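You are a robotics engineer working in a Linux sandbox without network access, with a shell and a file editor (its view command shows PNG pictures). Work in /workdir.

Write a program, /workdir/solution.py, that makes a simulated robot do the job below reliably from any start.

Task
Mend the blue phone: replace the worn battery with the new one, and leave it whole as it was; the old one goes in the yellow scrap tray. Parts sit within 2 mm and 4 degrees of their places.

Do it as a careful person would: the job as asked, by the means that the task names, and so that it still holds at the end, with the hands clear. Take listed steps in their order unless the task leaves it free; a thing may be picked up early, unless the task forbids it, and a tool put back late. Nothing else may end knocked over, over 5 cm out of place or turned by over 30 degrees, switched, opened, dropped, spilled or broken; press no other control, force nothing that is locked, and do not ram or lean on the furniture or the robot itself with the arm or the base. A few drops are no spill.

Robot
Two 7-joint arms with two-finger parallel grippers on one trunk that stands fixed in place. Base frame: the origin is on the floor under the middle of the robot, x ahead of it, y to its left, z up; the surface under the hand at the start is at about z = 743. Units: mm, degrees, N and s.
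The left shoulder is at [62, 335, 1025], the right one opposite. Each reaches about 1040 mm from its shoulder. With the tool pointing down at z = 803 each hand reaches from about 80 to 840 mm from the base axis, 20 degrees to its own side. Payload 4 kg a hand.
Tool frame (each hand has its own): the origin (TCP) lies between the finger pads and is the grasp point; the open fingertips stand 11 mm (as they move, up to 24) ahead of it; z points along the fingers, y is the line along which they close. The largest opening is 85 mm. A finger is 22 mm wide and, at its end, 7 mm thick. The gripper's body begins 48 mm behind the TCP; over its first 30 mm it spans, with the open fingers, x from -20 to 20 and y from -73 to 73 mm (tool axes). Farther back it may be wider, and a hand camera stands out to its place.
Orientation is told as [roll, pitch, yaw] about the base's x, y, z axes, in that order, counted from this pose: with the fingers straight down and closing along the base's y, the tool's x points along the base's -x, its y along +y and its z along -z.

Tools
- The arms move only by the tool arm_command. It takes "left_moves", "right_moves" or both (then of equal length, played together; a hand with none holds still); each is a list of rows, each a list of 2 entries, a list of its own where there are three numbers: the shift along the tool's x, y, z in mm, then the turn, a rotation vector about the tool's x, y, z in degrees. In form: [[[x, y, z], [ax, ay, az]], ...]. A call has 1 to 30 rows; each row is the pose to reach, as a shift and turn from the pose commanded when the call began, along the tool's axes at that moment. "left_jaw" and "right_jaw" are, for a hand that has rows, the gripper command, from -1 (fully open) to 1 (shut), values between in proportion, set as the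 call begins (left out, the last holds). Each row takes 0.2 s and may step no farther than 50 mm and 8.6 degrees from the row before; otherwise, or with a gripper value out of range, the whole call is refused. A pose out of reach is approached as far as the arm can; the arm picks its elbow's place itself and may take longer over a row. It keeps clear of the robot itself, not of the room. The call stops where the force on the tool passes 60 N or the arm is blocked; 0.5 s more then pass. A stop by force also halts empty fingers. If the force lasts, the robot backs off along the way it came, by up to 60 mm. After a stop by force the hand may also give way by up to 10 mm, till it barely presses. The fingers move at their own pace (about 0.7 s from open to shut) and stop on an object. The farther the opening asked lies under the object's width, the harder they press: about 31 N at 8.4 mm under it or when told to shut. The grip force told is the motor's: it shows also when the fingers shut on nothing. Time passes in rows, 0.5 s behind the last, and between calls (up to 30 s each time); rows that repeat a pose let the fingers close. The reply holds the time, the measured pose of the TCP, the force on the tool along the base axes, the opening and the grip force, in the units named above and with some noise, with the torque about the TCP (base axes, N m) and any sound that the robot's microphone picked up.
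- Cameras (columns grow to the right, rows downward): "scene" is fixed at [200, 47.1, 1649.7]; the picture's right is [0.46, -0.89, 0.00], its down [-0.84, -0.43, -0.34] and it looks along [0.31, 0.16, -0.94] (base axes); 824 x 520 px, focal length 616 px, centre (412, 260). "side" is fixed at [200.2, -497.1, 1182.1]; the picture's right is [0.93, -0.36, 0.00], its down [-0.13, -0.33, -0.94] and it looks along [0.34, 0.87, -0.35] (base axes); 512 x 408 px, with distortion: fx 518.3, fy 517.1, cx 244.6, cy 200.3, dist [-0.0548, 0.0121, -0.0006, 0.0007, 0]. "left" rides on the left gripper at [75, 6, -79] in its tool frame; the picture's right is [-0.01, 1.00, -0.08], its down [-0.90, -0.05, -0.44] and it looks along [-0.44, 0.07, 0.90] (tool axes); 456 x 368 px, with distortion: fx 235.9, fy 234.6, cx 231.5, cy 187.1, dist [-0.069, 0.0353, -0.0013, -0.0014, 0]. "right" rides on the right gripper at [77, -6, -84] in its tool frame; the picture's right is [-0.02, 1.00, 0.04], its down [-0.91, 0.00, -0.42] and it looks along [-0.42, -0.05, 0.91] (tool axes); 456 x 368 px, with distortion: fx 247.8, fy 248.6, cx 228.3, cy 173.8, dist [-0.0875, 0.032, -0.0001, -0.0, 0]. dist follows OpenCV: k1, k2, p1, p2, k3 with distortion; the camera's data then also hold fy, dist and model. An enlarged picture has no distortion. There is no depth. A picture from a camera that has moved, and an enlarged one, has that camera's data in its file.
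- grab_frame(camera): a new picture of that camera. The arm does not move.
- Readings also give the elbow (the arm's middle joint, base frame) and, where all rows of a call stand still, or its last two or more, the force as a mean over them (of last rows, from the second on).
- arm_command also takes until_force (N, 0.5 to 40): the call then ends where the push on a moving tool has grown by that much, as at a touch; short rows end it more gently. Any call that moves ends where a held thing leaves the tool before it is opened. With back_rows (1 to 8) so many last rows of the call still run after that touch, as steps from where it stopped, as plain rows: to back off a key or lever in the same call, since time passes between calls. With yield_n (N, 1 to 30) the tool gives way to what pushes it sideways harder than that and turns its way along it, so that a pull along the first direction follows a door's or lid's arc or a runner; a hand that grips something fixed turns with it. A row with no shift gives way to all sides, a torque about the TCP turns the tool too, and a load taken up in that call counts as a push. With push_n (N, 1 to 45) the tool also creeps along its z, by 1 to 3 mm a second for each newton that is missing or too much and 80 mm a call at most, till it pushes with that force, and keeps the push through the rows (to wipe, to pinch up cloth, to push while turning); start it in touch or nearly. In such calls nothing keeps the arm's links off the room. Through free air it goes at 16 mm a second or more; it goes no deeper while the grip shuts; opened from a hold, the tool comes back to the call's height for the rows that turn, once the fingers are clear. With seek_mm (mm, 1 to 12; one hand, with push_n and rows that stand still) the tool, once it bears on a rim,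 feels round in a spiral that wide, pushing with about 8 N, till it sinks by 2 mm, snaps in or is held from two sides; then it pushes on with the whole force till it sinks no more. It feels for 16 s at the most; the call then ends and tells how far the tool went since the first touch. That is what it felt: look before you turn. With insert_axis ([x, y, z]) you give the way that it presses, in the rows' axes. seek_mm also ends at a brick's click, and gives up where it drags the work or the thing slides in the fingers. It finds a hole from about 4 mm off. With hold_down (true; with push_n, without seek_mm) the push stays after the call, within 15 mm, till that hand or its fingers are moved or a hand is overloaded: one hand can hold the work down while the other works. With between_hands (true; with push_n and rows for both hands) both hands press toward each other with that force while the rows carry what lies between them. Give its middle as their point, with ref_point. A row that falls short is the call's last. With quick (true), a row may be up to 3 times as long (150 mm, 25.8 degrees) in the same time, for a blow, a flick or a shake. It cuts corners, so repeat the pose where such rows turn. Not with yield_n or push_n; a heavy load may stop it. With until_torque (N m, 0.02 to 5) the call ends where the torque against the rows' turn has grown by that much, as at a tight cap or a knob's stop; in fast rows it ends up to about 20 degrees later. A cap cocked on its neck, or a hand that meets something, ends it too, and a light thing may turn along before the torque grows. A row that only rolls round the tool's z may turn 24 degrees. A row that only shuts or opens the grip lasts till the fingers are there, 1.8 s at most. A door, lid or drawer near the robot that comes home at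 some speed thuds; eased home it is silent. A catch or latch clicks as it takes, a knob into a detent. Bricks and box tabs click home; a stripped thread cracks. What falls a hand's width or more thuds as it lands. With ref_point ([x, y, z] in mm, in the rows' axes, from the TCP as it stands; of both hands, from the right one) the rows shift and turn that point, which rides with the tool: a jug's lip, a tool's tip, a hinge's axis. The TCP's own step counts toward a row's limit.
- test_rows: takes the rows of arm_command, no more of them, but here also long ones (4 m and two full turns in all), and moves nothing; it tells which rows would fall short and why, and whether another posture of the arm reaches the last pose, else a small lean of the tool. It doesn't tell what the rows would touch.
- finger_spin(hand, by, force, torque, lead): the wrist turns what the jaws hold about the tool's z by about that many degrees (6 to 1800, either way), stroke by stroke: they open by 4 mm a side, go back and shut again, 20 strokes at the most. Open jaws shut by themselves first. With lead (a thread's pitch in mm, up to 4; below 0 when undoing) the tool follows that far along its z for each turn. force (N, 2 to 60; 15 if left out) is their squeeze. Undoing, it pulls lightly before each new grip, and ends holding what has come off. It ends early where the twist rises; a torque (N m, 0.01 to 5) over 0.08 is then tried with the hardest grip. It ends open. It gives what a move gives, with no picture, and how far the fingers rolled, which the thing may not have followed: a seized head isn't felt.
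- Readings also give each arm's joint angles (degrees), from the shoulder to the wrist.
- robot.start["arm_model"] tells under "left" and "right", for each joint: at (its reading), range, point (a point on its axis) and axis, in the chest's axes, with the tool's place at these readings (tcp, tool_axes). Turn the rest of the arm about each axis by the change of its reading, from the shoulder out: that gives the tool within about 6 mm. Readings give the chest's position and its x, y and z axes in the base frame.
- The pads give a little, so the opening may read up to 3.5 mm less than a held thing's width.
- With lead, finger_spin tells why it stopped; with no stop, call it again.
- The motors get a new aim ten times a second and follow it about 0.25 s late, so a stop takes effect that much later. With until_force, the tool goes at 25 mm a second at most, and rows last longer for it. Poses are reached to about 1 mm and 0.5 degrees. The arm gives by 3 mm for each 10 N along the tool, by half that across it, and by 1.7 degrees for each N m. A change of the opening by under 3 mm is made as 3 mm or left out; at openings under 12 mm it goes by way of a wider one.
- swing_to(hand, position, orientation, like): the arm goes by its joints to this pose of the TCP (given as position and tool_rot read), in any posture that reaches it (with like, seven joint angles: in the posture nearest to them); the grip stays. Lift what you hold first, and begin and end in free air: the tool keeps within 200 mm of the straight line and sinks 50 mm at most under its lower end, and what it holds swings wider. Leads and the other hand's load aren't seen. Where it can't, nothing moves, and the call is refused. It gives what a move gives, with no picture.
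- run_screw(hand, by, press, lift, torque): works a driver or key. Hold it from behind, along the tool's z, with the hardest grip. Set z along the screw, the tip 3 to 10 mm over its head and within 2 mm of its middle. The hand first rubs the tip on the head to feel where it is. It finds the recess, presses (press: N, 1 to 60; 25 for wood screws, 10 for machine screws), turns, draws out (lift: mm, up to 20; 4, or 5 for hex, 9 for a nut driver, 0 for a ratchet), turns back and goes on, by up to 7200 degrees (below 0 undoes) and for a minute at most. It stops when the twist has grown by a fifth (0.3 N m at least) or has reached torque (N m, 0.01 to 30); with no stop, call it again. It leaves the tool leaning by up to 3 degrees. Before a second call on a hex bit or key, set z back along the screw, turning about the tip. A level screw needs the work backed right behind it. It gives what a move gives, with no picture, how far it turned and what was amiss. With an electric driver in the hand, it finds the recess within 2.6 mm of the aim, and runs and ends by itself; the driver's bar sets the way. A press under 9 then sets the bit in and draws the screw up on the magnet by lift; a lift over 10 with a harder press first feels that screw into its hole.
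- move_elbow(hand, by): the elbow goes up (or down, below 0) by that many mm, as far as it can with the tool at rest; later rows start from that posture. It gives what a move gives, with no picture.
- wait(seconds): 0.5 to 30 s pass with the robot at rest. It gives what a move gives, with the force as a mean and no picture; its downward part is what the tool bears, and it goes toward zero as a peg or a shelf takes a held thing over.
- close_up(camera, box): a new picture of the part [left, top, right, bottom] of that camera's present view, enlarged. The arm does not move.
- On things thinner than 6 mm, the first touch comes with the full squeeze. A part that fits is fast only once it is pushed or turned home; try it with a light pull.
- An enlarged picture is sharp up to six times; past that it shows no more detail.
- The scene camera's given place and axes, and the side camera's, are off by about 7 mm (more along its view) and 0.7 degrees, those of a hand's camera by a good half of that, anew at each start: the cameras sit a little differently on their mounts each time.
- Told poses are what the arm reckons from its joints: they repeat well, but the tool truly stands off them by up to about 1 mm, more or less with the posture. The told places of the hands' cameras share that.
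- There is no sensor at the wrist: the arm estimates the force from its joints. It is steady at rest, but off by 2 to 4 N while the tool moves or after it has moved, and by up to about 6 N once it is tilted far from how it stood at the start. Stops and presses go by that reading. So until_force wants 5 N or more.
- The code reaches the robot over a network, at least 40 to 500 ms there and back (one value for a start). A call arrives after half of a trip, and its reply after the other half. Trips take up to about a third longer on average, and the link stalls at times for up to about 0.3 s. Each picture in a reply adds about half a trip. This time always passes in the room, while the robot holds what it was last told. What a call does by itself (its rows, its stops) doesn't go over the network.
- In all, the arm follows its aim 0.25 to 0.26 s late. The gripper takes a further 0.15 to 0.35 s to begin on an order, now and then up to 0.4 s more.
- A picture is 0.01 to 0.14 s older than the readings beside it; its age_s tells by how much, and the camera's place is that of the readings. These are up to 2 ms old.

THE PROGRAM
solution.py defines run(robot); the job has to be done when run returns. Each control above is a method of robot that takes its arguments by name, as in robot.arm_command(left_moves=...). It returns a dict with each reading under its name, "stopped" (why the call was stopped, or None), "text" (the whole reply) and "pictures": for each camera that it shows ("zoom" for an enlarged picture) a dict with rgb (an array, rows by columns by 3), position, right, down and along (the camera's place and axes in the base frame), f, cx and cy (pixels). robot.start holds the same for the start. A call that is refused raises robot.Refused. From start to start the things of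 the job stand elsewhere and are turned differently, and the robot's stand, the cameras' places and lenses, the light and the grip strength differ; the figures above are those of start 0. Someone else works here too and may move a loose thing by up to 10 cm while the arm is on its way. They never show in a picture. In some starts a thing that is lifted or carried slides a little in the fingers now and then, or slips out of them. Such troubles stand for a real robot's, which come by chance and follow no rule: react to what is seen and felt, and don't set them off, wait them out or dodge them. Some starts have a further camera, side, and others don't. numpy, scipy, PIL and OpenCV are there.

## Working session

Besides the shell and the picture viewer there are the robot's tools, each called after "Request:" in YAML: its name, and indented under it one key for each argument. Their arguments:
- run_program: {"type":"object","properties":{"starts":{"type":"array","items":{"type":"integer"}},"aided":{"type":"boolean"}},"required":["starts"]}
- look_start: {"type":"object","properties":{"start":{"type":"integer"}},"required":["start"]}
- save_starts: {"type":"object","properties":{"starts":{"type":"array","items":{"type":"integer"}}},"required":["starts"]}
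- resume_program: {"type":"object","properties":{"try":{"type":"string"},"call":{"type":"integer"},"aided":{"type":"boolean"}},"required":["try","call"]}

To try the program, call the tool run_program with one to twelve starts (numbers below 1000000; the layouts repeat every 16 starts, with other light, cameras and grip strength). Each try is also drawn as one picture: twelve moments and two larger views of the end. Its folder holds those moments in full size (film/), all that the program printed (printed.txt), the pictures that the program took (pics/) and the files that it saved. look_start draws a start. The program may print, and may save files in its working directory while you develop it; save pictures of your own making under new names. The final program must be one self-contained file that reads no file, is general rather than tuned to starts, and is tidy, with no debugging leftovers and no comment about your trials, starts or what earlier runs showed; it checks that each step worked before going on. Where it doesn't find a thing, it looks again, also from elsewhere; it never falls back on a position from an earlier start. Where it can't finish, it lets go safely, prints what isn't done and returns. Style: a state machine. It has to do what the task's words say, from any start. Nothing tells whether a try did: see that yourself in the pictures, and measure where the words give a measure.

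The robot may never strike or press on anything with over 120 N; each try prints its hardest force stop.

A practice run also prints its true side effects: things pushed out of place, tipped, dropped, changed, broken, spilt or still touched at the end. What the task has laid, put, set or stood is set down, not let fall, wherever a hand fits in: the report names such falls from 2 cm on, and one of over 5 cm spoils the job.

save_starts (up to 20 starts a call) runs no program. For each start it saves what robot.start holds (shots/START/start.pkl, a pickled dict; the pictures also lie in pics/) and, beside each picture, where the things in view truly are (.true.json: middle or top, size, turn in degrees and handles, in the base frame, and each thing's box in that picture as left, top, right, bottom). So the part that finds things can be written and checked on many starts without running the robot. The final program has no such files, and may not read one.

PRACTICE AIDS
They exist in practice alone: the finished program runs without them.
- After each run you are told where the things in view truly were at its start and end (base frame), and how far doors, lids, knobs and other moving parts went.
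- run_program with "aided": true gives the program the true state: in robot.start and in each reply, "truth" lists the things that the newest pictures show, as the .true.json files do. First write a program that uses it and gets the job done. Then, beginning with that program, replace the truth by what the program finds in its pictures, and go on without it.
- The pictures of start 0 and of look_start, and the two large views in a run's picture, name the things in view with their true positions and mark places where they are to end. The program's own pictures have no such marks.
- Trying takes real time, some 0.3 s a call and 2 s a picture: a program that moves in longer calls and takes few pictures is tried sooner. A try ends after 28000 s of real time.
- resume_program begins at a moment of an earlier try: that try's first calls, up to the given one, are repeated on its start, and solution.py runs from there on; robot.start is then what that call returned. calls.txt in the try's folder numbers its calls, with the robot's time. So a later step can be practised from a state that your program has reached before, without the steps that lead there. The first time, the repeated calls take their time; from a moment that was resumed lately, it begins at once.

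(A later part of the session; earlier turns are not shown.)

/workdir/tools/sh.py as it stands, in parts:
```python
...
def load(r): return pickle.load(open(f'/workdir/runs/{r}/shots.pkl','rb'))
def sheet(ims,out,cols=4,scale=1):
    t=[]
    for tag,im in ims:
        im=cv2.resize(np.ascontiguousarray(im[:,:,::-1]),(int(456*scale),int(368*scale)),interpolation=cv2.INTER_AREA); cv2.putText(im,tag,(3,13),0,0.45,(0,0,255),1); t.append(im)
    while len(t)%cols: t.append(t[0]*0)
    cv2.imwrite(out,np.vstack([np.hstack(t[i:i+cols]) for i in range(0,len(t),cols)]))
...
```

```bash
cd /workdir && ls && wc -l src/* tools/* && cat src/a_base.py src/b_hand.py
```

```text
pics
runs
shots
solution.py
src
start0
tools
v
x.py
   67 src/a_base.py
  143 src/b_hand.py
   91 src/dev_collect.py
   18 src/dev_x.py
   14 tools/lay.py
   15 tools/mont.py
   60 tools/ph.py
   11 tools/sh.py
   50 tools/xlib.py
  469 total
"""Replaces the worn battery of the blue phone, as a state machine."""
import cv2
import numpy as np
from scipy import ndimage
from scipy.optimize import least_squares
from scipy.spatial.transform import Rotation


class Trouble(Exception):
    """A step did not work."""


class Lost(Trouble):
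    """The part that was held has left the fingers."""


# ---------------------------------------------------------------- poses (4 x 4 matrices, mm and degrees)

def shift(x=0.0, y=0.0, z=0.0):
    pose = np.eye(4)
    pose[:3, 3] = x, y, z
    return pose


def turn(x=0.0, y=0.0, z=0.0):
    pose = np.eye(4)
    pose[:3, :3] = Rotation.from_rotvec([x, y, z], degrees=True).as_matrix()
    return pose


def flat(x, y, z, yaw):
    return shift(x, y, z) @ turn(z=yaw)


def inverse(pose):
    return np.linalg.inv(pose)


def apply(pose, points):
    return np.asarray(points, float) @ pose[:3, :3].T + pose[:3, 3]


def rotation_vector(pose):
    return Rotation.from_matrix(pose[:3, :3]).as_rotvec(degrees=True)


def yaw_of(pose):
    return float(np.degrees(np.arctan2(pose[1, 0], pose[0, 0])))


def tilt_of(pose):
    return float(np.degrees(np.arccos(np.clip(pose[2, 2], -1, 1))))


def wrap(angle):
    return (angle + 180) % 360 - 180


def raised(pose, by):
    return shift(z=by) @ pose


def swung(pose, pivot, rotation):
    """The pose after a rotation that is told in the frame of the pivot."""
    return pivot @ rotation @ inverse(pivot) @ pose


# ---------------------------------------------------------------- one arm

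FINGERS_DOWN = np.diag([-1.0, 1.0, -1.0])
WRIST_LENGTH = 310.0
ARM_REACH = 708.0


def tip_length(opening):
    """How far the fingertips stand ahead of the TCP; they swing forward on their links as they close."""
    return np.sqrt(57.5 ** 2 - (opening / 2 - 5.5) ** 2) - 33.0


def tool_at(spot, opening, lean=0.0):
    """Tool pose with the fingertips down to the spot, closing along its y, the camera towards its +x.

    With lean the wrist tips back towards the spot's -x, which leaves the pads parallel to its sides.
    """
    corner = 9.0 * abs(np.sin(np.radians(lean)))
    return spot @ shift(z=corner) @ turn(y=-lean) @ turn(x=180) @ shift(z=-tip_length(opening))


class Hand:
    """Moves one arm, and keeps its commanded pose, its readings and what was heard."""

    def __init__(self, robot, side):
        self.robot, self.side = robot, side
        self.outward = 1 if side == "left" else -1
        self.shoulder = np.array(robot.start["chest position"]) + [62.0, 335.0 * self.outward, 0.0]
        self.sounds = []
        self.held_width = None
        self.read(robot.start)
        self.aim = self.pose

    def read(self, reply):
        self.reply = reply
        self.pose = shift(*reply[self.side + "_position"])
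        angles = reply[self.side + "_tool_rot"]
        self.pose[:3, :3] = Rotation.from_euler("xyz", angles, degrees=True).as_matrix() @ FINGERS_DOWN
        self.force = np.array(reply[self.side + "_ft_force"], float)
        self.opening = float(reply[self.side + "_width"])
        self.last_joint = reply[self.side + "_joint angles"][-1]
        for line in reply.get("text", "").splitlines():
            if line.startswith("heard"):
                self.sounds += [word.strip() for word in line.split(":", 1)[1].split(",")]

    def check_hold(self):
        if self.held_width and abs(self.opening - self.held_width) > 4.5:
            self.held_width = None
            raise Lost("the part is not between the fingers")

    def reaches(self, pose, margin=0.0):
        wrist = apply(pose, [0, 0, -WRIST_LENGTH])
        return 250 < np.linalg.norm(wrist - self.shoulder) < ARM_REACH - margin

    def send(self, poses, opening=None):
        steps = [inverse(self.aim) @ pose for pose in poses]
        order = {self.side + "_moves": [[s[:3, 3].tolist(), rotation_vector(s).tolist()] for s in steps]}
        if opening is not None:
            order[self.side + "_jaw"] = float(np.clip(1 - opening / 42.5, -1, 1))
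        self.read(self.robot.arm_command(**order))
        self.aim = self.pose if self.reply["stopped"] else poses[-1]
        return self.reply["stopped"]

    def play(self, poses, opening=None):
        """Runs through the poses. A stop because something left the tool counts only if the grip is empty."""
        for _ in range(4):
            stop = self.send(poses, opening)
            if stop and "left the tool" not in stop:
                raise Trouble("the arm was " + stop)
            if stop:
                self.send([self.aim] * 2)
            self.check_hold()
            if not stop:
                return
            poses = self.line(poses[-1], 10.0)[:29] + [poses[-1]]
        raise Trouble("the arm keeps being stopped")

    def line(self, goal, step, spin=None):
        """Poses on the straight way to the goal; spin is the turn about the vertical, if not the shortest."""
        spin = 0.0 if spin is None else spin
        rest = rotation_vector(inverse(turn(z=spin) @ self.aim) @ goal)
        way = goal[:3, 3] - self.aim[:3, 3]
        count = int(np.ceil(max(np.linalg.norm(way) / step, (np.linalg.norm(rest) + abs(spin)) / 8, 1e-6)))
        poses = []
        for share in np.arange(1, count + 1) / count:
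            pose = turn(z=spin * share) @ self.aim @ turn(*(rest * share))
            pose[:3, 3] = self.aim[:3, 3] + way * share
            poses.append(pose)
        return poses

    def move(self, goal, step=30.0, opening=None, spin=None):
        poses = self.line(goal, step, spin) + [goal]
        for first in range(0, len(poses), 20):
            self.play(poses[first:first + 20], opening)

    def falls_short(self, poses):
        picked = poses[len(poses) - 1::-4][::-1]
        steps = [inverse(self.aim) @ pose for pose in picked]
        rows = [[s[:3, 3].tolist(), rotation_vector(s).tolist()] for s in steps]
        return "would fall short" in self.robot.test_rows(**{self.side + "_moves": rows})["text"]

    def travel(self, goal, opening=None):
        """Goes through free air, turning whichever way round the wrist allows."""
        across = self.aim[:2, 1], goal[:2, 1]
        spin = wrap(np.degrees(np.arctan2(*across[1][::-1]) - np.arctan2(*across[0][::-1])))
        for way_round in (spin, spin - np.copysign(360, spin)):
            if not self.falls_short(self.line(goal, 30.0, way_round)):
                return self.move(goal, opening=opening, spin=way_round)
        self.move(raised(self.aim, 100), opening=opening)
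        self.swing(raised(goal, 100))
        self.move(goal)

    def swing(self, goal, **options):
        angles = Rotation.from_matrix(goal[:3, :3] @ FINGERS_DOWN).as_euler("xyz", degrees=True)
        self.read(self.robot.swing_to(hand=self.side, position=goal[:3, 3].tolist(),
                                      orientation=angles.tolist(), **options))
        self.aim = self.pose
        self.check_hold()

    def open(self, opening):
        self.held_width = None
        self.play([self.aim] * 4, opening)

    def grip(self, width):
        """Shuts the fingers and checks that a thing of that width is between them."""
        self.held_width = width
        self.play([self.aim] * 5, max(0.0, width - 20))

    def lag(self):
        """How far the tool is held up above its commanded pose."""
        return self.pose[2, 3] - self.aim[2, 3]

    def touch_down(self, expected, early=3.0, late=6.0):
        """Lowers the tool until it bears lightly on something, about where that is expected."""
        self.move(raised(expected, early + 2), step=10)
        free = self.lag()
        for height in np.arange(early - 2.5, -late - 3, -1.5):
            self.move(raised(expected, height), step=2)
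            if self.lag() > max(free, 0.0) / 2 + 1.6:
                return True
        return False
```

```bash
cd /workdir && cat src/dev_collect.py && cat tools/sh.py tools/lay.py tools/mont.py && ls runs
```

```text
import pickle
np.set_printoptions(precision=1,suppress=True,linewidth=170)
def run(robot):
    shots=[]; truth={}
    def upd(r):
        for t in r.get('truth',[]): truth[t['name']]=t
    def TP(n):
        t=truth[n]; return flat(t['centre'][0],t['centre'][1],t['foot_top_z'][1],t['yaw']+90)
    upd(robot.start)
    hands=[Hand(robot,s) for s in ('left','right')]
    try:
        for h in hands: h.swing(tool_at(flat(340,h.outward*470,h.pose[2,3]-11,0),85),like=[0,20,0,90,0,70,0])
        r=robot.grab_frame(camera='scene'); upd(r); shots.append(('scene',r['pictures']['scene'],dict(truth),None))
        s=truth['phone chassis']['size'][1]/125
        P=TP('blue back cover')
        h=hands[0] if hands[0].reaches(tool_at(P,0)) else hands[1]
        def look(tag,pose=None,half=None):
            if pose is None:
                r=robot.grab_frame(camera=h.side); pic=r['pictures'][h.side]
                c=np.eye(4); c[:3,:3]=np.array([pic['right'],pic['down'],pic['along']]).T; c[:3,3]=pic['position']; look.m=inverse(h.pose)@c; look.p=pic
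            else:
                v=apply(inverse(h.pose@look.m)@pose,[[a*half[0],b*half[1],0] for a in(-1,1) for b in(-1,1)]); p=look.p
                uv=v[:,:2]/v[:,2:]*p['f']+[p['cx'],p['cy']]
                box=np.r_[np.maximum(uv.min(0),0),np.minimum(uv.max(0),[456,368])]
                r=robot.close_up(camera=h.side,box=box.tolist()); pic=r['pictures']['zoom']
            upd(r); shots.append((tag,pic,dict(truth),h.pose))
        def Z(n): upd(h.reply); return truth[n]['centre'][2] if n in truth else None
        h.travel(tool_at(P@shift(-40,0,190),85),85); look('high')
        for a in (-60,60): h.travel(tool_at(P@flat(0,0,50,a),85)); look('cal',P,(80,45))
        h.travel(tool_at(P@shift(0,0,15),85)); look('cover seat',P,(75,40))
        h.move(tool_at(P@shift(0,0,15),0),opening=0); h.touch_down(tool_at(P,0)); z=h.pose[2,3]-tip_length(0)
        print('s',s,'top',round(z-P[2,3],1),'grip',h.reply[h.side+'_finger_force'],h.side); P[2,3]=z
        zc=Z('phone chassis')
        def say(t):
            upd(h.reply); print(t,''.join(x[0] for x in h.sounds) or '-',end=' | '); h.sounds.clear()
        def lever(piv,axis,angle,pre):
            base=raised(h.aim,-pre)
            h.play([base,base]+[swung(base,piv,turn(*(np.array(axis)*angle*k/8))) for k in range(1,9)]); say('lever w%.1f F%.0f T%.1f'%(h.opening,h.force[2],np.linalg.norm(h.reply[h.side+'_wrist_torque'])))
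        def off(name,f):
            for k in range(3):
                print(name,end=': '); inhand,thick,half=f(); g=h.aim
                part=h.aim@inverse(inhand); h.move(raised(h.aim,P[2,3]+10+thick-part[2,3]),step=6); say('lift')
                look(name+' held',h.pose@inverse(inhand),half)
                up=h.aim; h.move(shift(*(P[:3,0]*-45))@up); look(name+' check',P,(75,40)); h.move(up)
                print('chassis',Z('phone chassis')-zc,[(t['tilt']) for k,t in truth.items() if name in k and 'red' not in k])
                if Z('phone chassis')-zc<5: return inhand
                h.move(raised(g,-1),step=4); h.open(h.opening+8); h.move(raised(h.aim,20)); say('back')
            raise Trouble('whole phone')
        B=next(TP(k) for k,v in truth.items() if k.endswith('parts board') and v['size'][2]<8)
        B=flat(*B[:3,3],(yaw_of(B)+45)%90-45)
        if h.side=='right': B=P@shift(-130,150,-37)
        def park(name,y,thick,inhand,half):
            goal=B@shift(0,y,thick)@inhand; over=goal.copy(); over[2,3]=h.aim[2,3]
            h.travel(over); h.touch_down(goal); h.open(h.opening+8); h.move(raised(over,30)); look(name+' parked',B@shift(0,y,thick),(half[0]+30,half[1]+30))
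        def home(z,x=0):
            h.move(tool_at(P@shift(x,0,z+25),0),opening=0); h.touch_down(tool_at(P@shift(x,0,z),0),3); dz=h.pose[2,3]-tip_length(0)-P[2,3]-z
            while dz>0.6 and h.force[2]<44 and 'snap' not in h.sounds: h.move(raised(h.aim,-3),step=3)
            say('dz %.1f F%.0f'%(dz,h.force[2])); h.move(tool_at(P@shift(x,0,z+15),0))
        def peel(W,depth):
            C=59.4*s; g=tool_at(P@shift(0,(W-C)/4,-11.1*s)@turn(x=6),(W+C)/2)
            h.move(raised(g,35),opening=C+14); h.move(g,step=8); h.grip((W+C)/2); say('grip %.1f'%(h.opening-(W+C)/2))
            lever(P@shift(0,-C/2,-12.6*s),(1,0,0),6,3)
            h.open(C+12); g=tool_at(P@shift(z=-depth*s),W); h.move(g); h.grip(W); say('regrip'); return g
        def cover(): return inverse(P)@peel(59.4*s,5.5),9*s,(75,40)
        park('cover',52*s,9*s,off('cover',cover),(75,40))
        def frame():
            W=55*s; F=P@shift(z=-1.8*s)
            h.travel(tool_at(F@shift(z=40),W),85); h.move(tool_at(F@shift(z=15),85)); look('frame seat',F,(75,40)); home(-1.8*s)
            return inverse(F)@peel(W,6.5),7.2*s,(75,40)
        park('frame',-20*s,7.2*s,off('frame',frame),(75,40))
        def link():
            W=14*s; K=P@shift(-10.5*s,0,-3.4*s); gx=-43*s-12.5; g=tool_at(P@shift(gx,0,-7.6*s),W)
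            h.travel(tool_at(K@shift(z=40),W),85); h.move(tool_at(K@shift(z=15),85)); look('link seat',K,(58,32)); home(-3.4*s); h.move(raised(g,25),opening=W+7); h.touch_down(g,1,3); h.grip(W); say('grip')
            lever(P@shift(gx,-W/2-7,-7.6*s),(1,0,0),12,1); h.move(raised(h.aim,8)); h.move(raised(g,8)); return inverse(K)@g,4.2*s,(55,20)
        park('link',-70*s,4.2*s,off('link',link),(55,20))
        def worn():
            W=40*s; K=P@shift(-10.5*s,0,-4.15*s); g=tool_at(K@shift(z=-5*s),W+6)
            h.travel(raised(g,50),85); h.move(raised(g,15)); look('worn seat',K,(45,32)); home(-4.15*s); h.move(raised(g,25),opening=W+6); h.touch_down(g,1,3); h.grip(W); say('grip %.1f'%(h.opening-W))
            lever(K@shift(0,-W/2-7,-5*s),(1,0,0),8,1); h.move(raised(h.aim,8)); h.move(raised(g,8)); return inverse(K)@g,5*s,(45,32)
        ih=off('worn',worn); W=40*s
        h.move(raised(P@shift(-10.5*s,0,-4.15*s)@ih,-1),step=5); h.open(W+7); h.move(raised(h.aim,60))
        N=TP('new battery')
        lean=next(l for l in (0,5,-5,10,-10,15,-15,20,-20,25,-25,30,-30) if h.reaches(tool_at(N,W,l),8))
        g=tool_at(N@shift(z=-4*s),W,lean)
        h.travel(raised(g,85),W+20); look('new wide'); h.move(raised(g,15)); look('new',N,(50,40))
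        N=TP('new battery'); g=tool_at(N@shift(z=-4*s),W,lean); h.move(raised(g,15))
        h.move(g,step=5); h.grip(W); h.move(raised(g,30),step=6); look('new held',raised(N,30),(45,32))
        h.move(g,step=6); h.open(W+10); h.move(raised(g,85))
        h.travel(tool_at(P@shift(-40,0,190),85),85); look('high end')
    except Trouble as e: print('TROUBLE',e,h.reply['stopped'],h.sounds); look('trouble')
    finally: pickle.dump(shots,open('shots.pkl','wb'))
import pickle,sys,cv2,numpy as np
def load(r): return pickle.load(open(f'/workdir/runs/{r}/shots.pkl','rb'))
def sheet(ims,out,cols=4,scale=1):
    t=[]
    for tag,im in ims:
        im=cv2.resize(np.ascontiguousarray(im[:,:,::-1]),(int(456*scale),int(368*scale)),interpolation=cv2.INTER_AREA); cv2.putText(im,tag,(3,13),0,0.45,(0,0,255),1); t.append(im)
    while len(t)%cols: t.append(t[0]*0)
    cv2.imwrite(out,np.vstack([np.hstack(t[i:i+cols]) for i in range(0,len(t),cols)]))
if __name__=='__main__':
    cols,scale=int(sys.argv[1]),float(sys.argv[2]); tags=sys.argv[3].split(',')
    sheet([(r+' '+s[0],s[1]['rgb']) for r in sys.argv[4:] for s in load(r) if any(t in s[0] for t in tags)],'/workdir/v/a.png',cols,scale)
import json,glob,numpy as np,pickle
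def things(s):
    d={}
    for f in sorted(glob.glob(f'/workdir/shots/{s}/pics/*.true.json')):
        for t in json.load(open(f))['things']: d[t['name']]=t
    return d
if __name__=='__main__':
  for s in range(16):
    d=things(s); out=f'{s:2d}'
    for n in ('phone chassis','new battery','yellow scrap tray','blue parts board'):
        t=d.get(n) or next((v for k,v in d.items() if n.endswith('parts board') and k.endswith('parts board') and v['size'][2]<8),None)
        if t is None: out+=' | '+' '*30; continue
        c=t['centre']; out+=f" | {c[0]:4.0f} {c[1]:4.0f} y{(t['yaw']+90+180)%360-180:4.0f} L{np.hypot(c[0]-62,c[1]-335):4.0f} R{np.hypot(c[0]-62,c[1]+335):4.0f}"
    print(out)
import sys
from PIL import Image, ImageDraw
def mont(files,out,cols=2,scale=1.0,label=True):
    ims=[Image.open(f).convert('RGB') if isinstance(f,str) else f for f in files]
    ims=[i.resize((int(i.width*scale),int(i.height*scale)),Image.LANCZOS) for i in ims]
    w=max(i.width for i in ims);h=max(i.height for i in ims)
    rows=(len(ims)+cols-1)//cols
    M=Image.new('RGB',(w*cols,h*rows))
    for k,i in enumerate(ims):
        M.paste(i,((k%cols)*w,(k//cols)*h))
        if label and isinstance(files[k],str):
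            ImageDraw.Draw(M).text(((k%cols)*w+3,(k//cols)*h+3),files[k][-34:],fill=(255,0,0))
    M.save(out)
if __name__=='__main__':
    mont(sys.argv[4:],sys.argv[1],int(sys.argv[2]),float(sys.argv[3]))
002_start0
003_start0
004_start0
005_start1
005_start5
006_start0
006_start1
006_start10
006_start5
006_start9
007_start0
007_start5
008_start0
008_start1
008_start5
009_start0
009_start5
010_start5
011_start10
012_start10
013_start0
013_start5
014_start5
015_start5
016_start5
017_start5
018_start5
019_start5
020_start5
021_start5
022_start5
023_start11
023_start2
024_start0
024_start1
024_start12
024_start13
024_start14
024_start2
024_start3
024_start4
024_start6
024_start7
024_start8
024_start9
025_start12
025_start13
025_start6
026_start0
026_start10
026_start12
026_start13
026_start14
026_start15
026_start2
026_start4
026_start6
026_start9
027_start14
028_start0
029_start14
030_start14
031_start0
031_start10
031_start12
031_start13
031_start15
031_start19
031_start21
031_start23
031_start24
031_start6
```

View /workdir/start0/pics/000_scene.png

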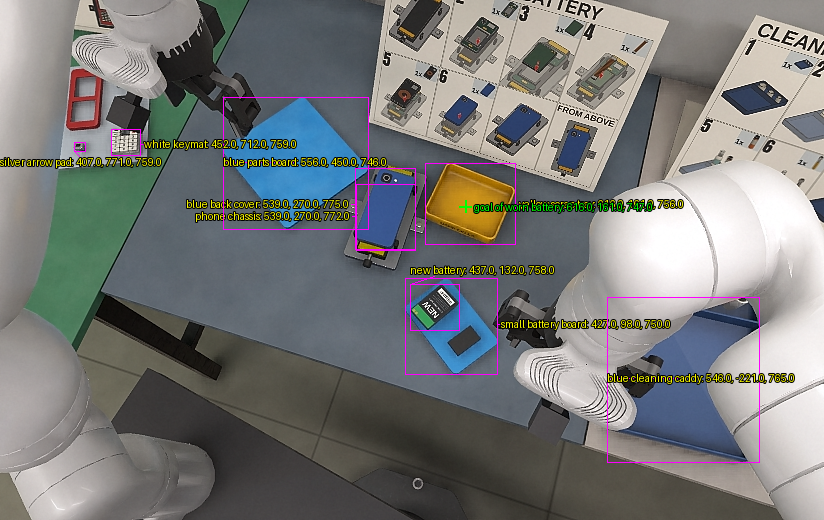

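```bash
cd /workdir && python3 - <<'E'
import sys; sys.path.insert(0,'tools')
from sh import *
S=load('031_start19')
for s in S: print(s[0], s[1]['rgb'].shape, round(s[1]['f']), end='; ')
print(S[1][1].keys()); print(S[2][1].keys())
for k,v in S[0][2].items(): print(v)
sheet([(s[0],s[1]['rgb']) for s in S],'v/a.png',6,0.7)
E
```

```text
scene (520, 824, 3) 714; high (368, 456, 3) 248; cal (373, 456, 3) 399; cal (373, 456, 3) 399; cover seat (373, 456, 3) 363; cover held (373, 456, 3) 331; cover check (373, 456, 3) 348; cover parked (373, 456, 3) 323; frame seat (373, 456, 3) 363; frame held (373, 456, 3) 335; frame check (373, 456, 3) 346; frame parked (373, 456, 3) 326; link seat (373, 456, 3) 485; link held (373, 456, 3) 377; link check (373, 456, 3) 338; link parked (373, 456, 3) 421; worn seat (373, 456, 3) 644; worn held (373, 456, 3) 592; worn check (373, 456, 3) 362; new wide (368, 456, 3) 248; new (373, 456, 3) 569; new held (373, 456, 3) 594; high end (368, 456, 3) 248; dict_keys(['position', 'right', 'down', 'along', 'f', 'cx', 'cy', 'fy', 'dist', 'model', 'age_s', 'rgb'])
dict_keys(['position', 'right', 'down', 'along', 'f', 'cx', 'cy', 'age_s', 'rgb'])
{'name': 'new battery', 'centre': [540.0, -77.0, 751.0], 'size': [43.0, 67.0, 5.0], 'yaw': 110.0, 'tilt': 0, 'foot_top_z': [749.0, 754.0]}
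{'name': 'phone chassis', 'centre': [657.0, 61.0, 766.0], 'size': [64.0, 134.0, 10.0], 'yaw': -82.0, 'tilt': 0, 'foot_top_z': [761.0, 771.0]}
{'name': 'blue back cover', 'centre': [657.0, 61.0, 769.0], 'size': [64.0, 134.0, 10.0], 'yaw': -82.0, 'tilt': 0, 'foot_top_z': [765.0, 774.0]}
{'name': 'scrap', 'top': [730.0, -50.0, 738.0], 'size': [114.0, 88.0], 'yaw': -66.0}
{'name': 'small battery board', 'centre': [543.0, -107.0, 742.0], 'size': [126.0, 93.0, 14.0], 'yaw': -80.0, 'tilt': 0, 'foot_top_z': [735.0, 749.0]}
{'name': 'blue parts board', 'centre': [608.0, 288.0, 738.0], 'size': [193.0, 160.0, 6.0], 'yaw': -70.0, 'tilt': 0, 'foot_top_z': [735.0, 740.0]}
{'name': 'blue cleaning caddy', 'centre': [641.0, -429.0, 754.0], 'size': [199.0, 264.0, 38.0], 'yaw': -82.0, 'tilt': 0, 'foot_top_z': [735.0, 773.0]}
{'name': 'yellow scrap tray', 'centre': [730.0, -50.0, 747.0], 'size': [119.0, 93.0, 25.0], 'yaw': -66.0, 'tilt': 0, 'foot_top_z': [735.0, 759.0]}
{'name': 'white keymat', 'centre': [536.0, 502.0, 750.0], 'size': [42.0, 44.0, 7.0], 'yaw': -86.0, 'tilt': 0, 'foot_top_z': [747.0, 754.0]}
{'name': 'clear screen lens', 'centre': [603.0, 507.0, 749.0], 'size': [43.0, 49.0, 3.0], 'yaw': -86.0, 'tilt': 0, 'foot_top_z': [747.0, 750.0]}
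{'name': 'leaflet', 'centre': [874.0, 146.0, 858.0], 'size': [392.0, 180.0, 248.0], 'yaw': -78.0, 'tilt': 0, 'foot_top_z': [735.0, 982.0]}
{'name': 'silver arrow pad', 'centre': [527.0, 578.0, 751.0], 'size': [13.0, 10.0, 8.0], 'yaw': -86.0, 'tilt': 0, 'foot_top_z': [747.0, 755.0]}
{'name': 'wide parts board', 'centre': [597.0, 581.0, 741.0], 'size': [216.0, 205.0, 12.0], 'yaw': -86.0, 'tilt': 0, 'foot_top_z': [735.0, 747.0]}
{'name': 'red front cover', 'centre': [626.0, 585.0, 745.0], 'size': [55.0, 124.0, 9.0], 'yaw': -86.0, 'tilt': 0, 'foot_top_z': [740.0, 749.0]}
{'name': 'small display', 'centre': [669.0, 511.0, 749.0], 'size': [41.0, 47.0, 3.0], 'yaw': -86.0, 'tilt': 0, 'foot_top_z': [747.0, 750.0]}
```

View /workdir/v/a.png

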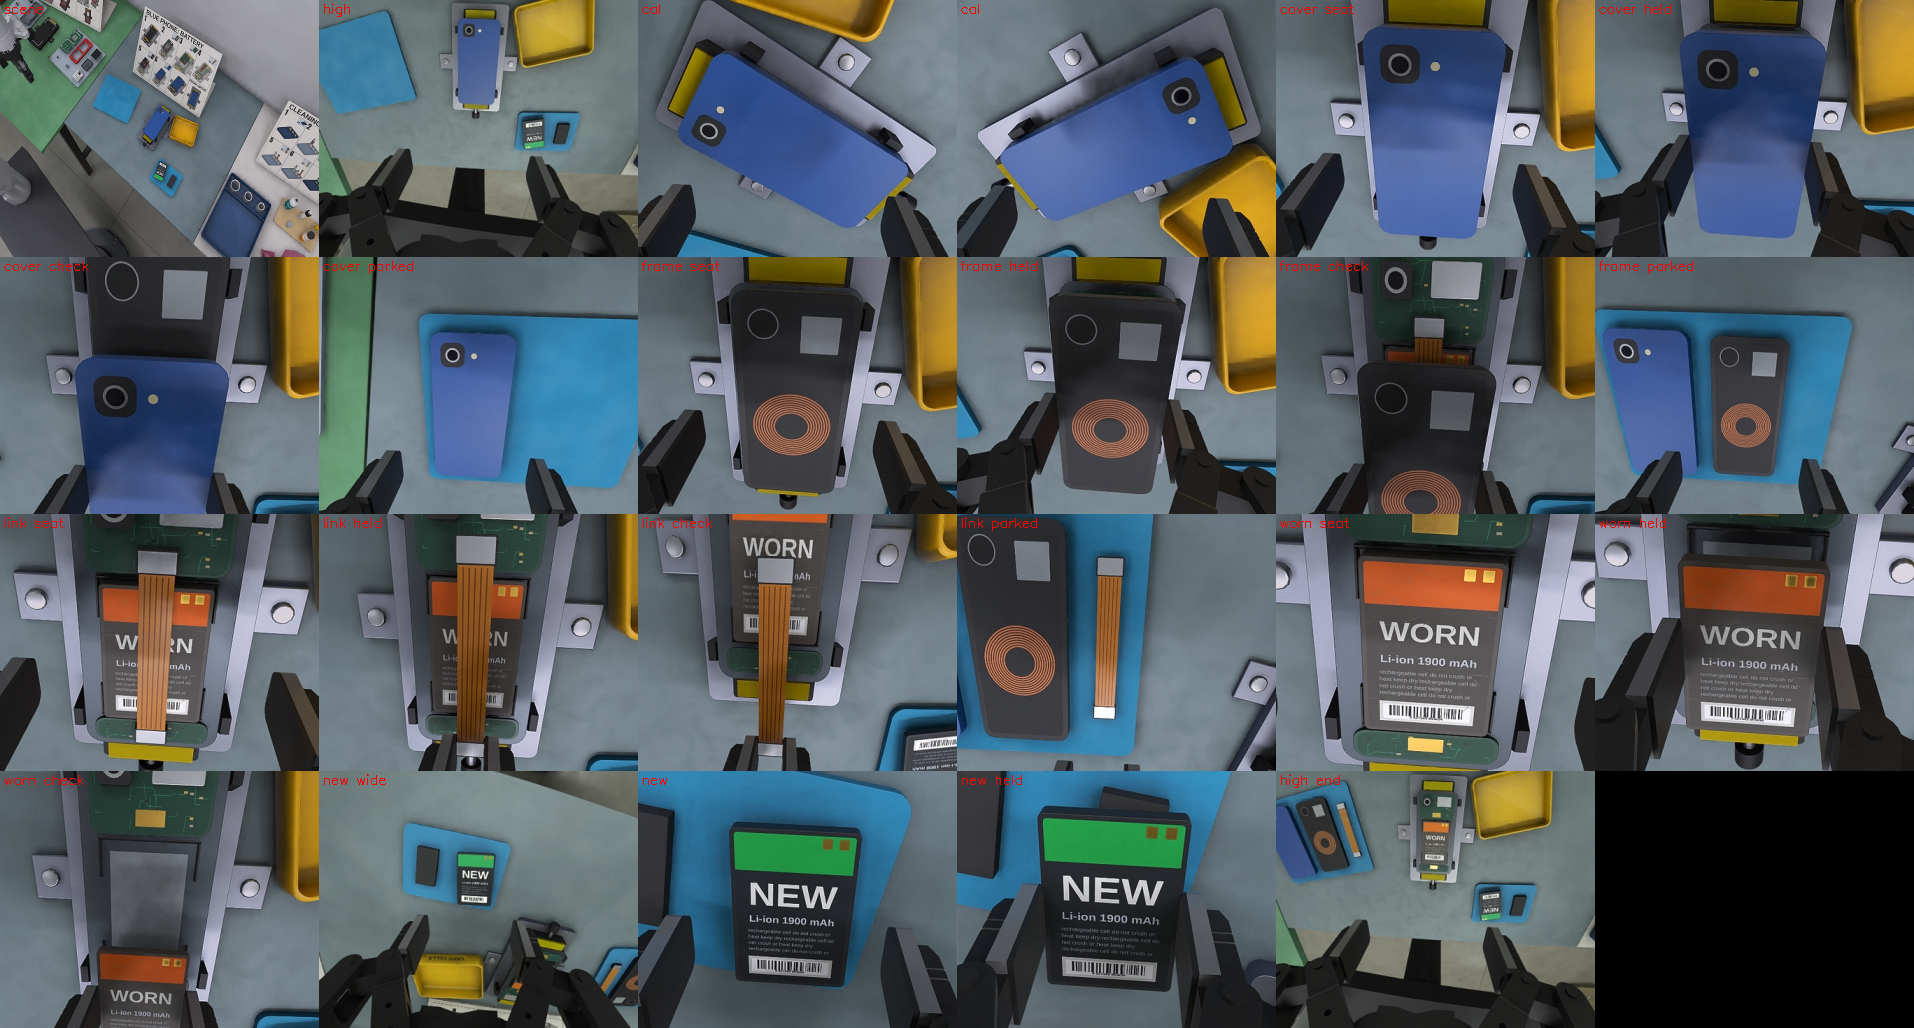

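```bash
cd /workdir && for r in 005_start5 006_start10 007_start5 008_start5 009_start5 010_start5 011_start10 012_start10 013_start5; do echo "== $r"; head -c 1300 runs/$r/printed.txt; echo; done; ls runs/012_start10
```

```text
== 005_start5
 t 2.8 p [558.1 120.4 830. ] cmd [558. 120. 830.] rot [ 0.1  0.1 -1.1] F [ 1.3 -0.7  0.3] T [ 0.11  0.08 -0.09] w 69.2 g 0.0  
 t 4.6 p [557.2 119.6 786.8] cmd [558.   120.   787.02] rot [ 0.1  0.1 -1.1] F [1.  0.7 0.7] T [-0.12  0.09 -0.04] w 69.2 g 0.1  
grip t 7.0 p [557.3 119.8 787.7] cmd [558.   120.   787.02] rot [ 0.1  0.1 -1.1] F [1.1 1.  2.7] T [-0.12  0.09 -0.03] w 60.0 g 44.0  
pull t 8.2 p [557.3 119.8 787.7] cmd [558.   120.   787.72] rot [ 0.1  0.1 -1.1] F [-1.4 -0.1  1.8] T [-0.13  0.08 -0.01] w 60.0 g 43.8  
pull t 9.4 p [557.3 119.8 787.7] cmd [558.   120.   788.42] rot [ 0.1  0.1 -1.1] F [-1.1 -0.7 -0.3] T [-0.11  0.08 -0.02] w 60.0 g 44.0  
pull t 10.6 p [557.3 119.8 787.7] cmd [558.   120.   789.12] rot [ 0.1  0.1 -1.1] F [ 1.1 -0.3 -4.2] T [-0.13  0.08 -0.04] w 60.0 g 43.9  
pull t 11.8 p [557.3 119.8 787.7] cmd [558.   120.   789.82] rot [ 0.1  0.1 -1.1] F [ 1.   0.2 -4.7] T [-0.13  0.09 -0.03] w 60.0 g 43.7  
pull t 13.0 p [557.3 119.8 787.7] cmd [558.   120.   790.52] rot [ 0.1  0.1 -1.1] F [-1.  -0.8 -7.1] T [-0.14  0.08 -0.02] w 60.0 g 43.8  
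pull t 14.2 p [558.6 120.2 791.6] cmd [558.   120.   791.22] rot [ 0.1  0.  -1.1] F [ 0.8 -2.  -0.2] T [ 0.26  0.04 -0.11] w 60.0 g 43.6  ['heard: pop']
pull t 15.4 p [558.2 120.1 791.8] cmd [558.   120.   791.92] r
== 006_start10
pull 1.0 [2.3, 2.2] heard: pop COVER
push 0.0 [] heard: snap [0.1 0.1 0. ]
pull 4.0 [-5.0, -7.4, -7.8] heard: pop COVER
push 0.0 [] heard: snap [-0.1  0.3 -0.1]
pull 4.0 [-5.4, -7.9, -8.3] heard: pop COVER
push 0.0 [] heard: snap [-0.1  0.3 -0.1]
pull 4.0 [-5.2, -7.6, -8.0] heard: pop COVER
push 0.0 [] heard: snap [-0.3  0.2 -0.1]

== 007_start5
grip t 7.0 p [557.2 119.8 784.6] cmd [558.   120.   784.02] rot [-0.1  0.1 -1.1] F [ 0.7 -2.9  4.4] T [ 0.    0.03 -0.05] w 59.6 g 43.4  
pull 5 [ 1.37 -3.88 -2.3 ] [-0.02 -0.05 -0.04] heard: pop|| CHASSIS 4.0
    push 0.0 [] heard: snap [ 0.1 -0.2 -0.2]
pull 10 [  3.68  -4.64 -17.4 ] [ 0.04  0.05 -0.02] heard: pop|| CHASSIS 5.0
    push 4.5 [(8.1, 0.8)] heard: snap [-0.2 -0.1 -0.2]
pitch 12 [-3.28 -1.36  1.2 ] [ 0.27 -0.73  0.  ] ||heard: pop CHASSIS 5.0
    push 6.0 [(10.7, 0.5)] heard: snap [ 0.1 -0.2 -0.4]
roll 12 [-1.31  6.08 -2.8 ] [-1.71  0.36  0.43] |heard: pop, pop| COVER 7.0
    push 9.0 [(14.3, -0.1)] heard: snap [ 0.6 -0.1 -0.2]
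yaw 12 [ 1.44 -2.08  1.9 ] [ 0.75 -0.01 -2.54] || COVER 7.0
x 12 [-9.39 -0.56  5.6 ] [0.36 0.04 0.11] || COVER 7.0
y 12 [-0.85 -8.32  1.7 ] [ 0.06 -0.08  0.14] || COVER 7.0
-pitch 12 [ 1.32 -0.98  8.6 ] [ 0.53  0.88 -0.02] || COVER 7.0

== 008_start5
grip t 7.0 p [557.4 119.7 783.4] cmd [558.   120.   783.02] rot [-0.1  0.  -0.9] F [ 1.  -3.2  4.2] T [ 0.08  0.05 -0.08] w 59.6 g 43.9  
tug t 8.0 p [557.6 120.2 830.8] cmd [557.4 119.7 831.4] rot [ 0.1  0.1 -0.9] F [-0.8 -2.2 -2.2] T [ 0.35 -0.15 -0.08] w 59.6 g 43.5  ['heard: pop']
[('phone chassis', [558.0, 120.0, 810.0], -91.0, 0), ('blue back cover', [558.0, 120.0, 813.0], -91.0, 0)]

== 009_start5
0.0 [-0.1  0.   0. ] [-0.1  0.  -0.5] [1.3 0.2 2.3] -2.56 59.6  0.0
1.5 [-0.1  0.   0. ] [-0.1  0.  -0.4] [-1.1 -1.1 -0.3] -2.59 59.6  0.0
3.0 [0.  0.  0.2] [-0.1  0.1  0. ] [-1.2 -3.5 -7. ] -2.34 59.6 heard: pop 1.0
4.5 [0.  0.  0.2] [-0.1  0.1  0. ] [  1.2  -2.8 -10.9] -2.36 59.6  1.0
6.0 [0.  0.  0.3] [-0.1  0.1  0. ] [  2.2  -2.2 -13.1] -2.37 59.6  1.0
7.5 [0.  0.  0.3] [-0.1  0.1  0. ] [  3.3  -2.7 -16.5] -2.35 59.6  1.0
9.0 [0.  0.  0.3] [-0.1  0.1  0. ] [  3.9  -3.1 -18.3] -2.33 59.6  1.0
10.5 [0.  0.  0.3] [-0.1  0.1  0. ] [  5.1  -3.6 -21.9] -2.34 59.6  1.0
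12.0 [0.  0.  0.4] [-0.1  0.1  0. ] [  5.5  -4.  -23.8] -2.33 59.6  1.0
13.5 [ 0.1  0.  13.5] [-0.1  0.   4. ] [ 1.6 -1.3 -0.9] -0.06 60.0  14.0
[('phone chassis', [558.0, 121.0, 792.0], -91.0, 0), ('blue back cover', [558.0, 121.0, 796.0], -91.0, 0)]

== 010_start5
[0, 0, 0] [0, 0, 5] [-0.1  0.   0. ] [ 0.   0.  -0.5] [0.29 0.71 2.5 ] [ 0.06 -0.24 -2.53] 59.6  0.0 0.0
[0, 0, 3] [0, 0, 5] [-0.1  0.   0. ] [-0.1  0.  -0.4] [ 2.   -0.27 -3.  ] [ 0.08 -0.28 -2.54] 59.6  0.0 0.0
[0, 0, 5] [0, 0, 5] [-0.2 -0.2  0.3] [-0.1  0.1  0. ] [ 3.49  0.36 -7.  ] [-0.03 -0.15 -2.25] 59.6 heard: pop 1.0 0.0
[0, 0, 5] [0, 1, 5] [-0.1 -0.3  0.3] [0.2 0.4 0.1] [ 2.51 -0.66 -6.8 ] [ 0.12 -0.64 -2.28] 60.0  1.0 0.0
[0, 0, 5] [0, -1, 5] [-0.3 -0.1  0.4] [-0.3 -0.2  0.2] [ 4.21 -0.43 -7.5 ] [-0.03  0.16 -2.27] 60.0  1.0 0.0
[0, 0, 5] [0.5, 0, 5] [-0.2 -0.2  0.4] [0.  0.  0.2] [ 3.51 -0.34 -8.  ] [-0.06 -0.27 -2.3 ] 60.0  1.0 0.0
[0, 0, 5] [-0.5, 0, 5] [-0.3 -0.1  0.4] [-0.2 -0.1  0.2] [ 3.8  -0.23 -7.4 ] [ 0.11 -0.18 -2.33] 60.0  1.0 0.0
[0, 0, 5] [0, 2, 5] [0.4 0.2 5.2] [-0.2  2.3  4. ] [ 1.61 -0.77 -1.9 ] [ 0.12  0.12 -0.08] 60.0  6.0 5.0
[('phone chassis', [558.0, 120.0, 793.0], -92.0, 1), ('blue back cover', [558.0, 120.0, 797.0], -92.0, 1)]

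== 011_start10
lift t 10.4 p [689.1  27.3 835.2] cmd [689.    27.   835.02] rot [ 0.2 -0.1 -5. ] F [ 1.7 -1.6  1.5] T [ 0.23  0.24 -0.2 ] w 60.4 g 28.0  ['heard: pop']
down t 16.7 p [671.9 307.3 763.2] cmd [672.   308.   758.02] rot [ 0.2  0.  -5. ] F [ 1.7 -1.   2. ] T [0.29 0.19 0.17] w 60.4 g 27.3 stopped in row 9 (left hand): the force on the tool changed by as much as was asked; the commanded pose now lies on the row's line, as far along as the tool got ["stopped in row 9 (left hand): the force on the tool changed by as much as was asked; the commanded pose now lies on the row's line, as far along as the tool got"]
up t 19.8 p [671.7 307.1 833.8] cmd [671.9 307.3 833.2] rot [ 0.2 -0.1 -5. ] F [ 0.3 -3.5  2.1] T [ 0.49 -0.05  0.  ] w 70.8 g 0.0  
[{'name': 'new battery', 'centre': [519.0, 7.0, 749.0], 'size': [41.0, 64.0, 5.0], 'yaw': 69.0, 'tilt': 0, 'foot_top_z': [746.0, 751.0]}, {'name': 'phone chassis', 'centre': [689.0, 27.0, 763.0], 'size': [60.0, 127.0, 10.0], 'yaw': -95.0, 'tilt': 0, 'foot_top_z': [758.0, 768.0]}, {'name': 'black inner frame', 'centre': [689.0, 27.0, 766.0], 'size': [56.0, 123.0, 7.0], 'yaw': -95.0, 'tilt': 0, 'foot_top_z': [762.0, 769.0]}, {'name': 'blue back cover', 'centre': [672.0, 307.0, 744.0], 'size': [60.0, 127.0, 9.0], 'yaw': -95.0, 'tilt': 0, 'foot_top_z':
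== 012_start10
grip t 35.4 p [689.3  26.3 784.5] cmd [689.    27.   784.42] rot [-0.2  0.  -5.1] F [-0.4 -3.7  2.8] T [ 0.38 -0.06  0.11] w 56.0 g 28.0  
pull t 36.6 p [689.3  26.3 784.5] cmd [689.    27.   785.62] rot [-0.2  0.1 -5.1] F [ 0.  -4.5  1.1] T [ 0.37 -0.07  0.12] w 56.0 g 27.9  
pull t 37.9 p [689.3  26.3 784.6] cmd [689.    27.   786.82] rot [-0.2  0.1 -5.1] F [ 0.4 -4.9 -0.2] T [ 0.37 -0.1   0.12] w 56.0 g 27.8  
pull t 39.1 p [689.3  26.3 784.6] cmd [689.    27.   788.02] rot [-0.2  0.1 -5.1] F [ 1.  -5.2 -1.6] T [ 0.36 -0.11  0.12] w 56.0 g 27.7  
pull t 40.4 p [689.3  26.3 784.6] cmd [689.    27.   789.22] rot [-0.2  0.1 -5.1] F [ 1.5 -5.4 -3. ] T [ 0.36 -0.12  0.12] w 56.0 g 28.0  
pull t 41.6 p [689.3  26.3 784.6] cmd [689.    27.   790.42] rot [-0.2  0.1 -5.1] F [ 2.  -5.6 -4.1] T [ 0.33 -0.14  0.12] w 56.0 g 27.5  
pull t 42.9 p [689.3  26.3 784.6] cmd [689.    27.   791.62] rot [-0.2  0.1 -5.1] F [ 3.2 -6.2 -6.8] T [ 0.33 -0.17  0.12] w 56.0 g 27.8  
pull t 44.1 p [689.3  26.3 784.6] cmd [689.    27.   792.82] rot [-0.2  0.1 -5.1] F [ 3.7 -6.4 -8. ] T [ 0.32 -0.2   0.13] w 56.0 g 27.5  
pull t 45.4 p [689.3  26.3 784.6] cmd [689.    27.   794.02] rot [-0.2  0.1 -5.1] F [ 4.1 -6.7 -9.2] T [ 0.3  -0.21  0.12] w 56.0 g 27.3  
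pull t 46.7 p [689.8  27.4 794.4] cmd [689.    27
== 013_start5
6 [0. 0. 0.] [ 5.9  0.2 -1.1] [-3.06 -2.25  1.4 ] [ 0.14 -0.19 -0.1 ] 60.4 44.0  0.0 0.0
7 [ 0.5 -0.8  1. ] [ 6.9  0.2 -1. ] [-1.04 -3.52  3.2 ] [0.3  0.03 0.04] 60.4 43.9 heard: pop, pop 0.0 1.0
[('phone chassis', [558.0, 120.0, 762.0], -91.0, 0), ('blue back cover', [558.0, 119.0, 767.0], -91.0, 1)]

calls.txt
film
film.png
pics
printed.txt
solution.py
```

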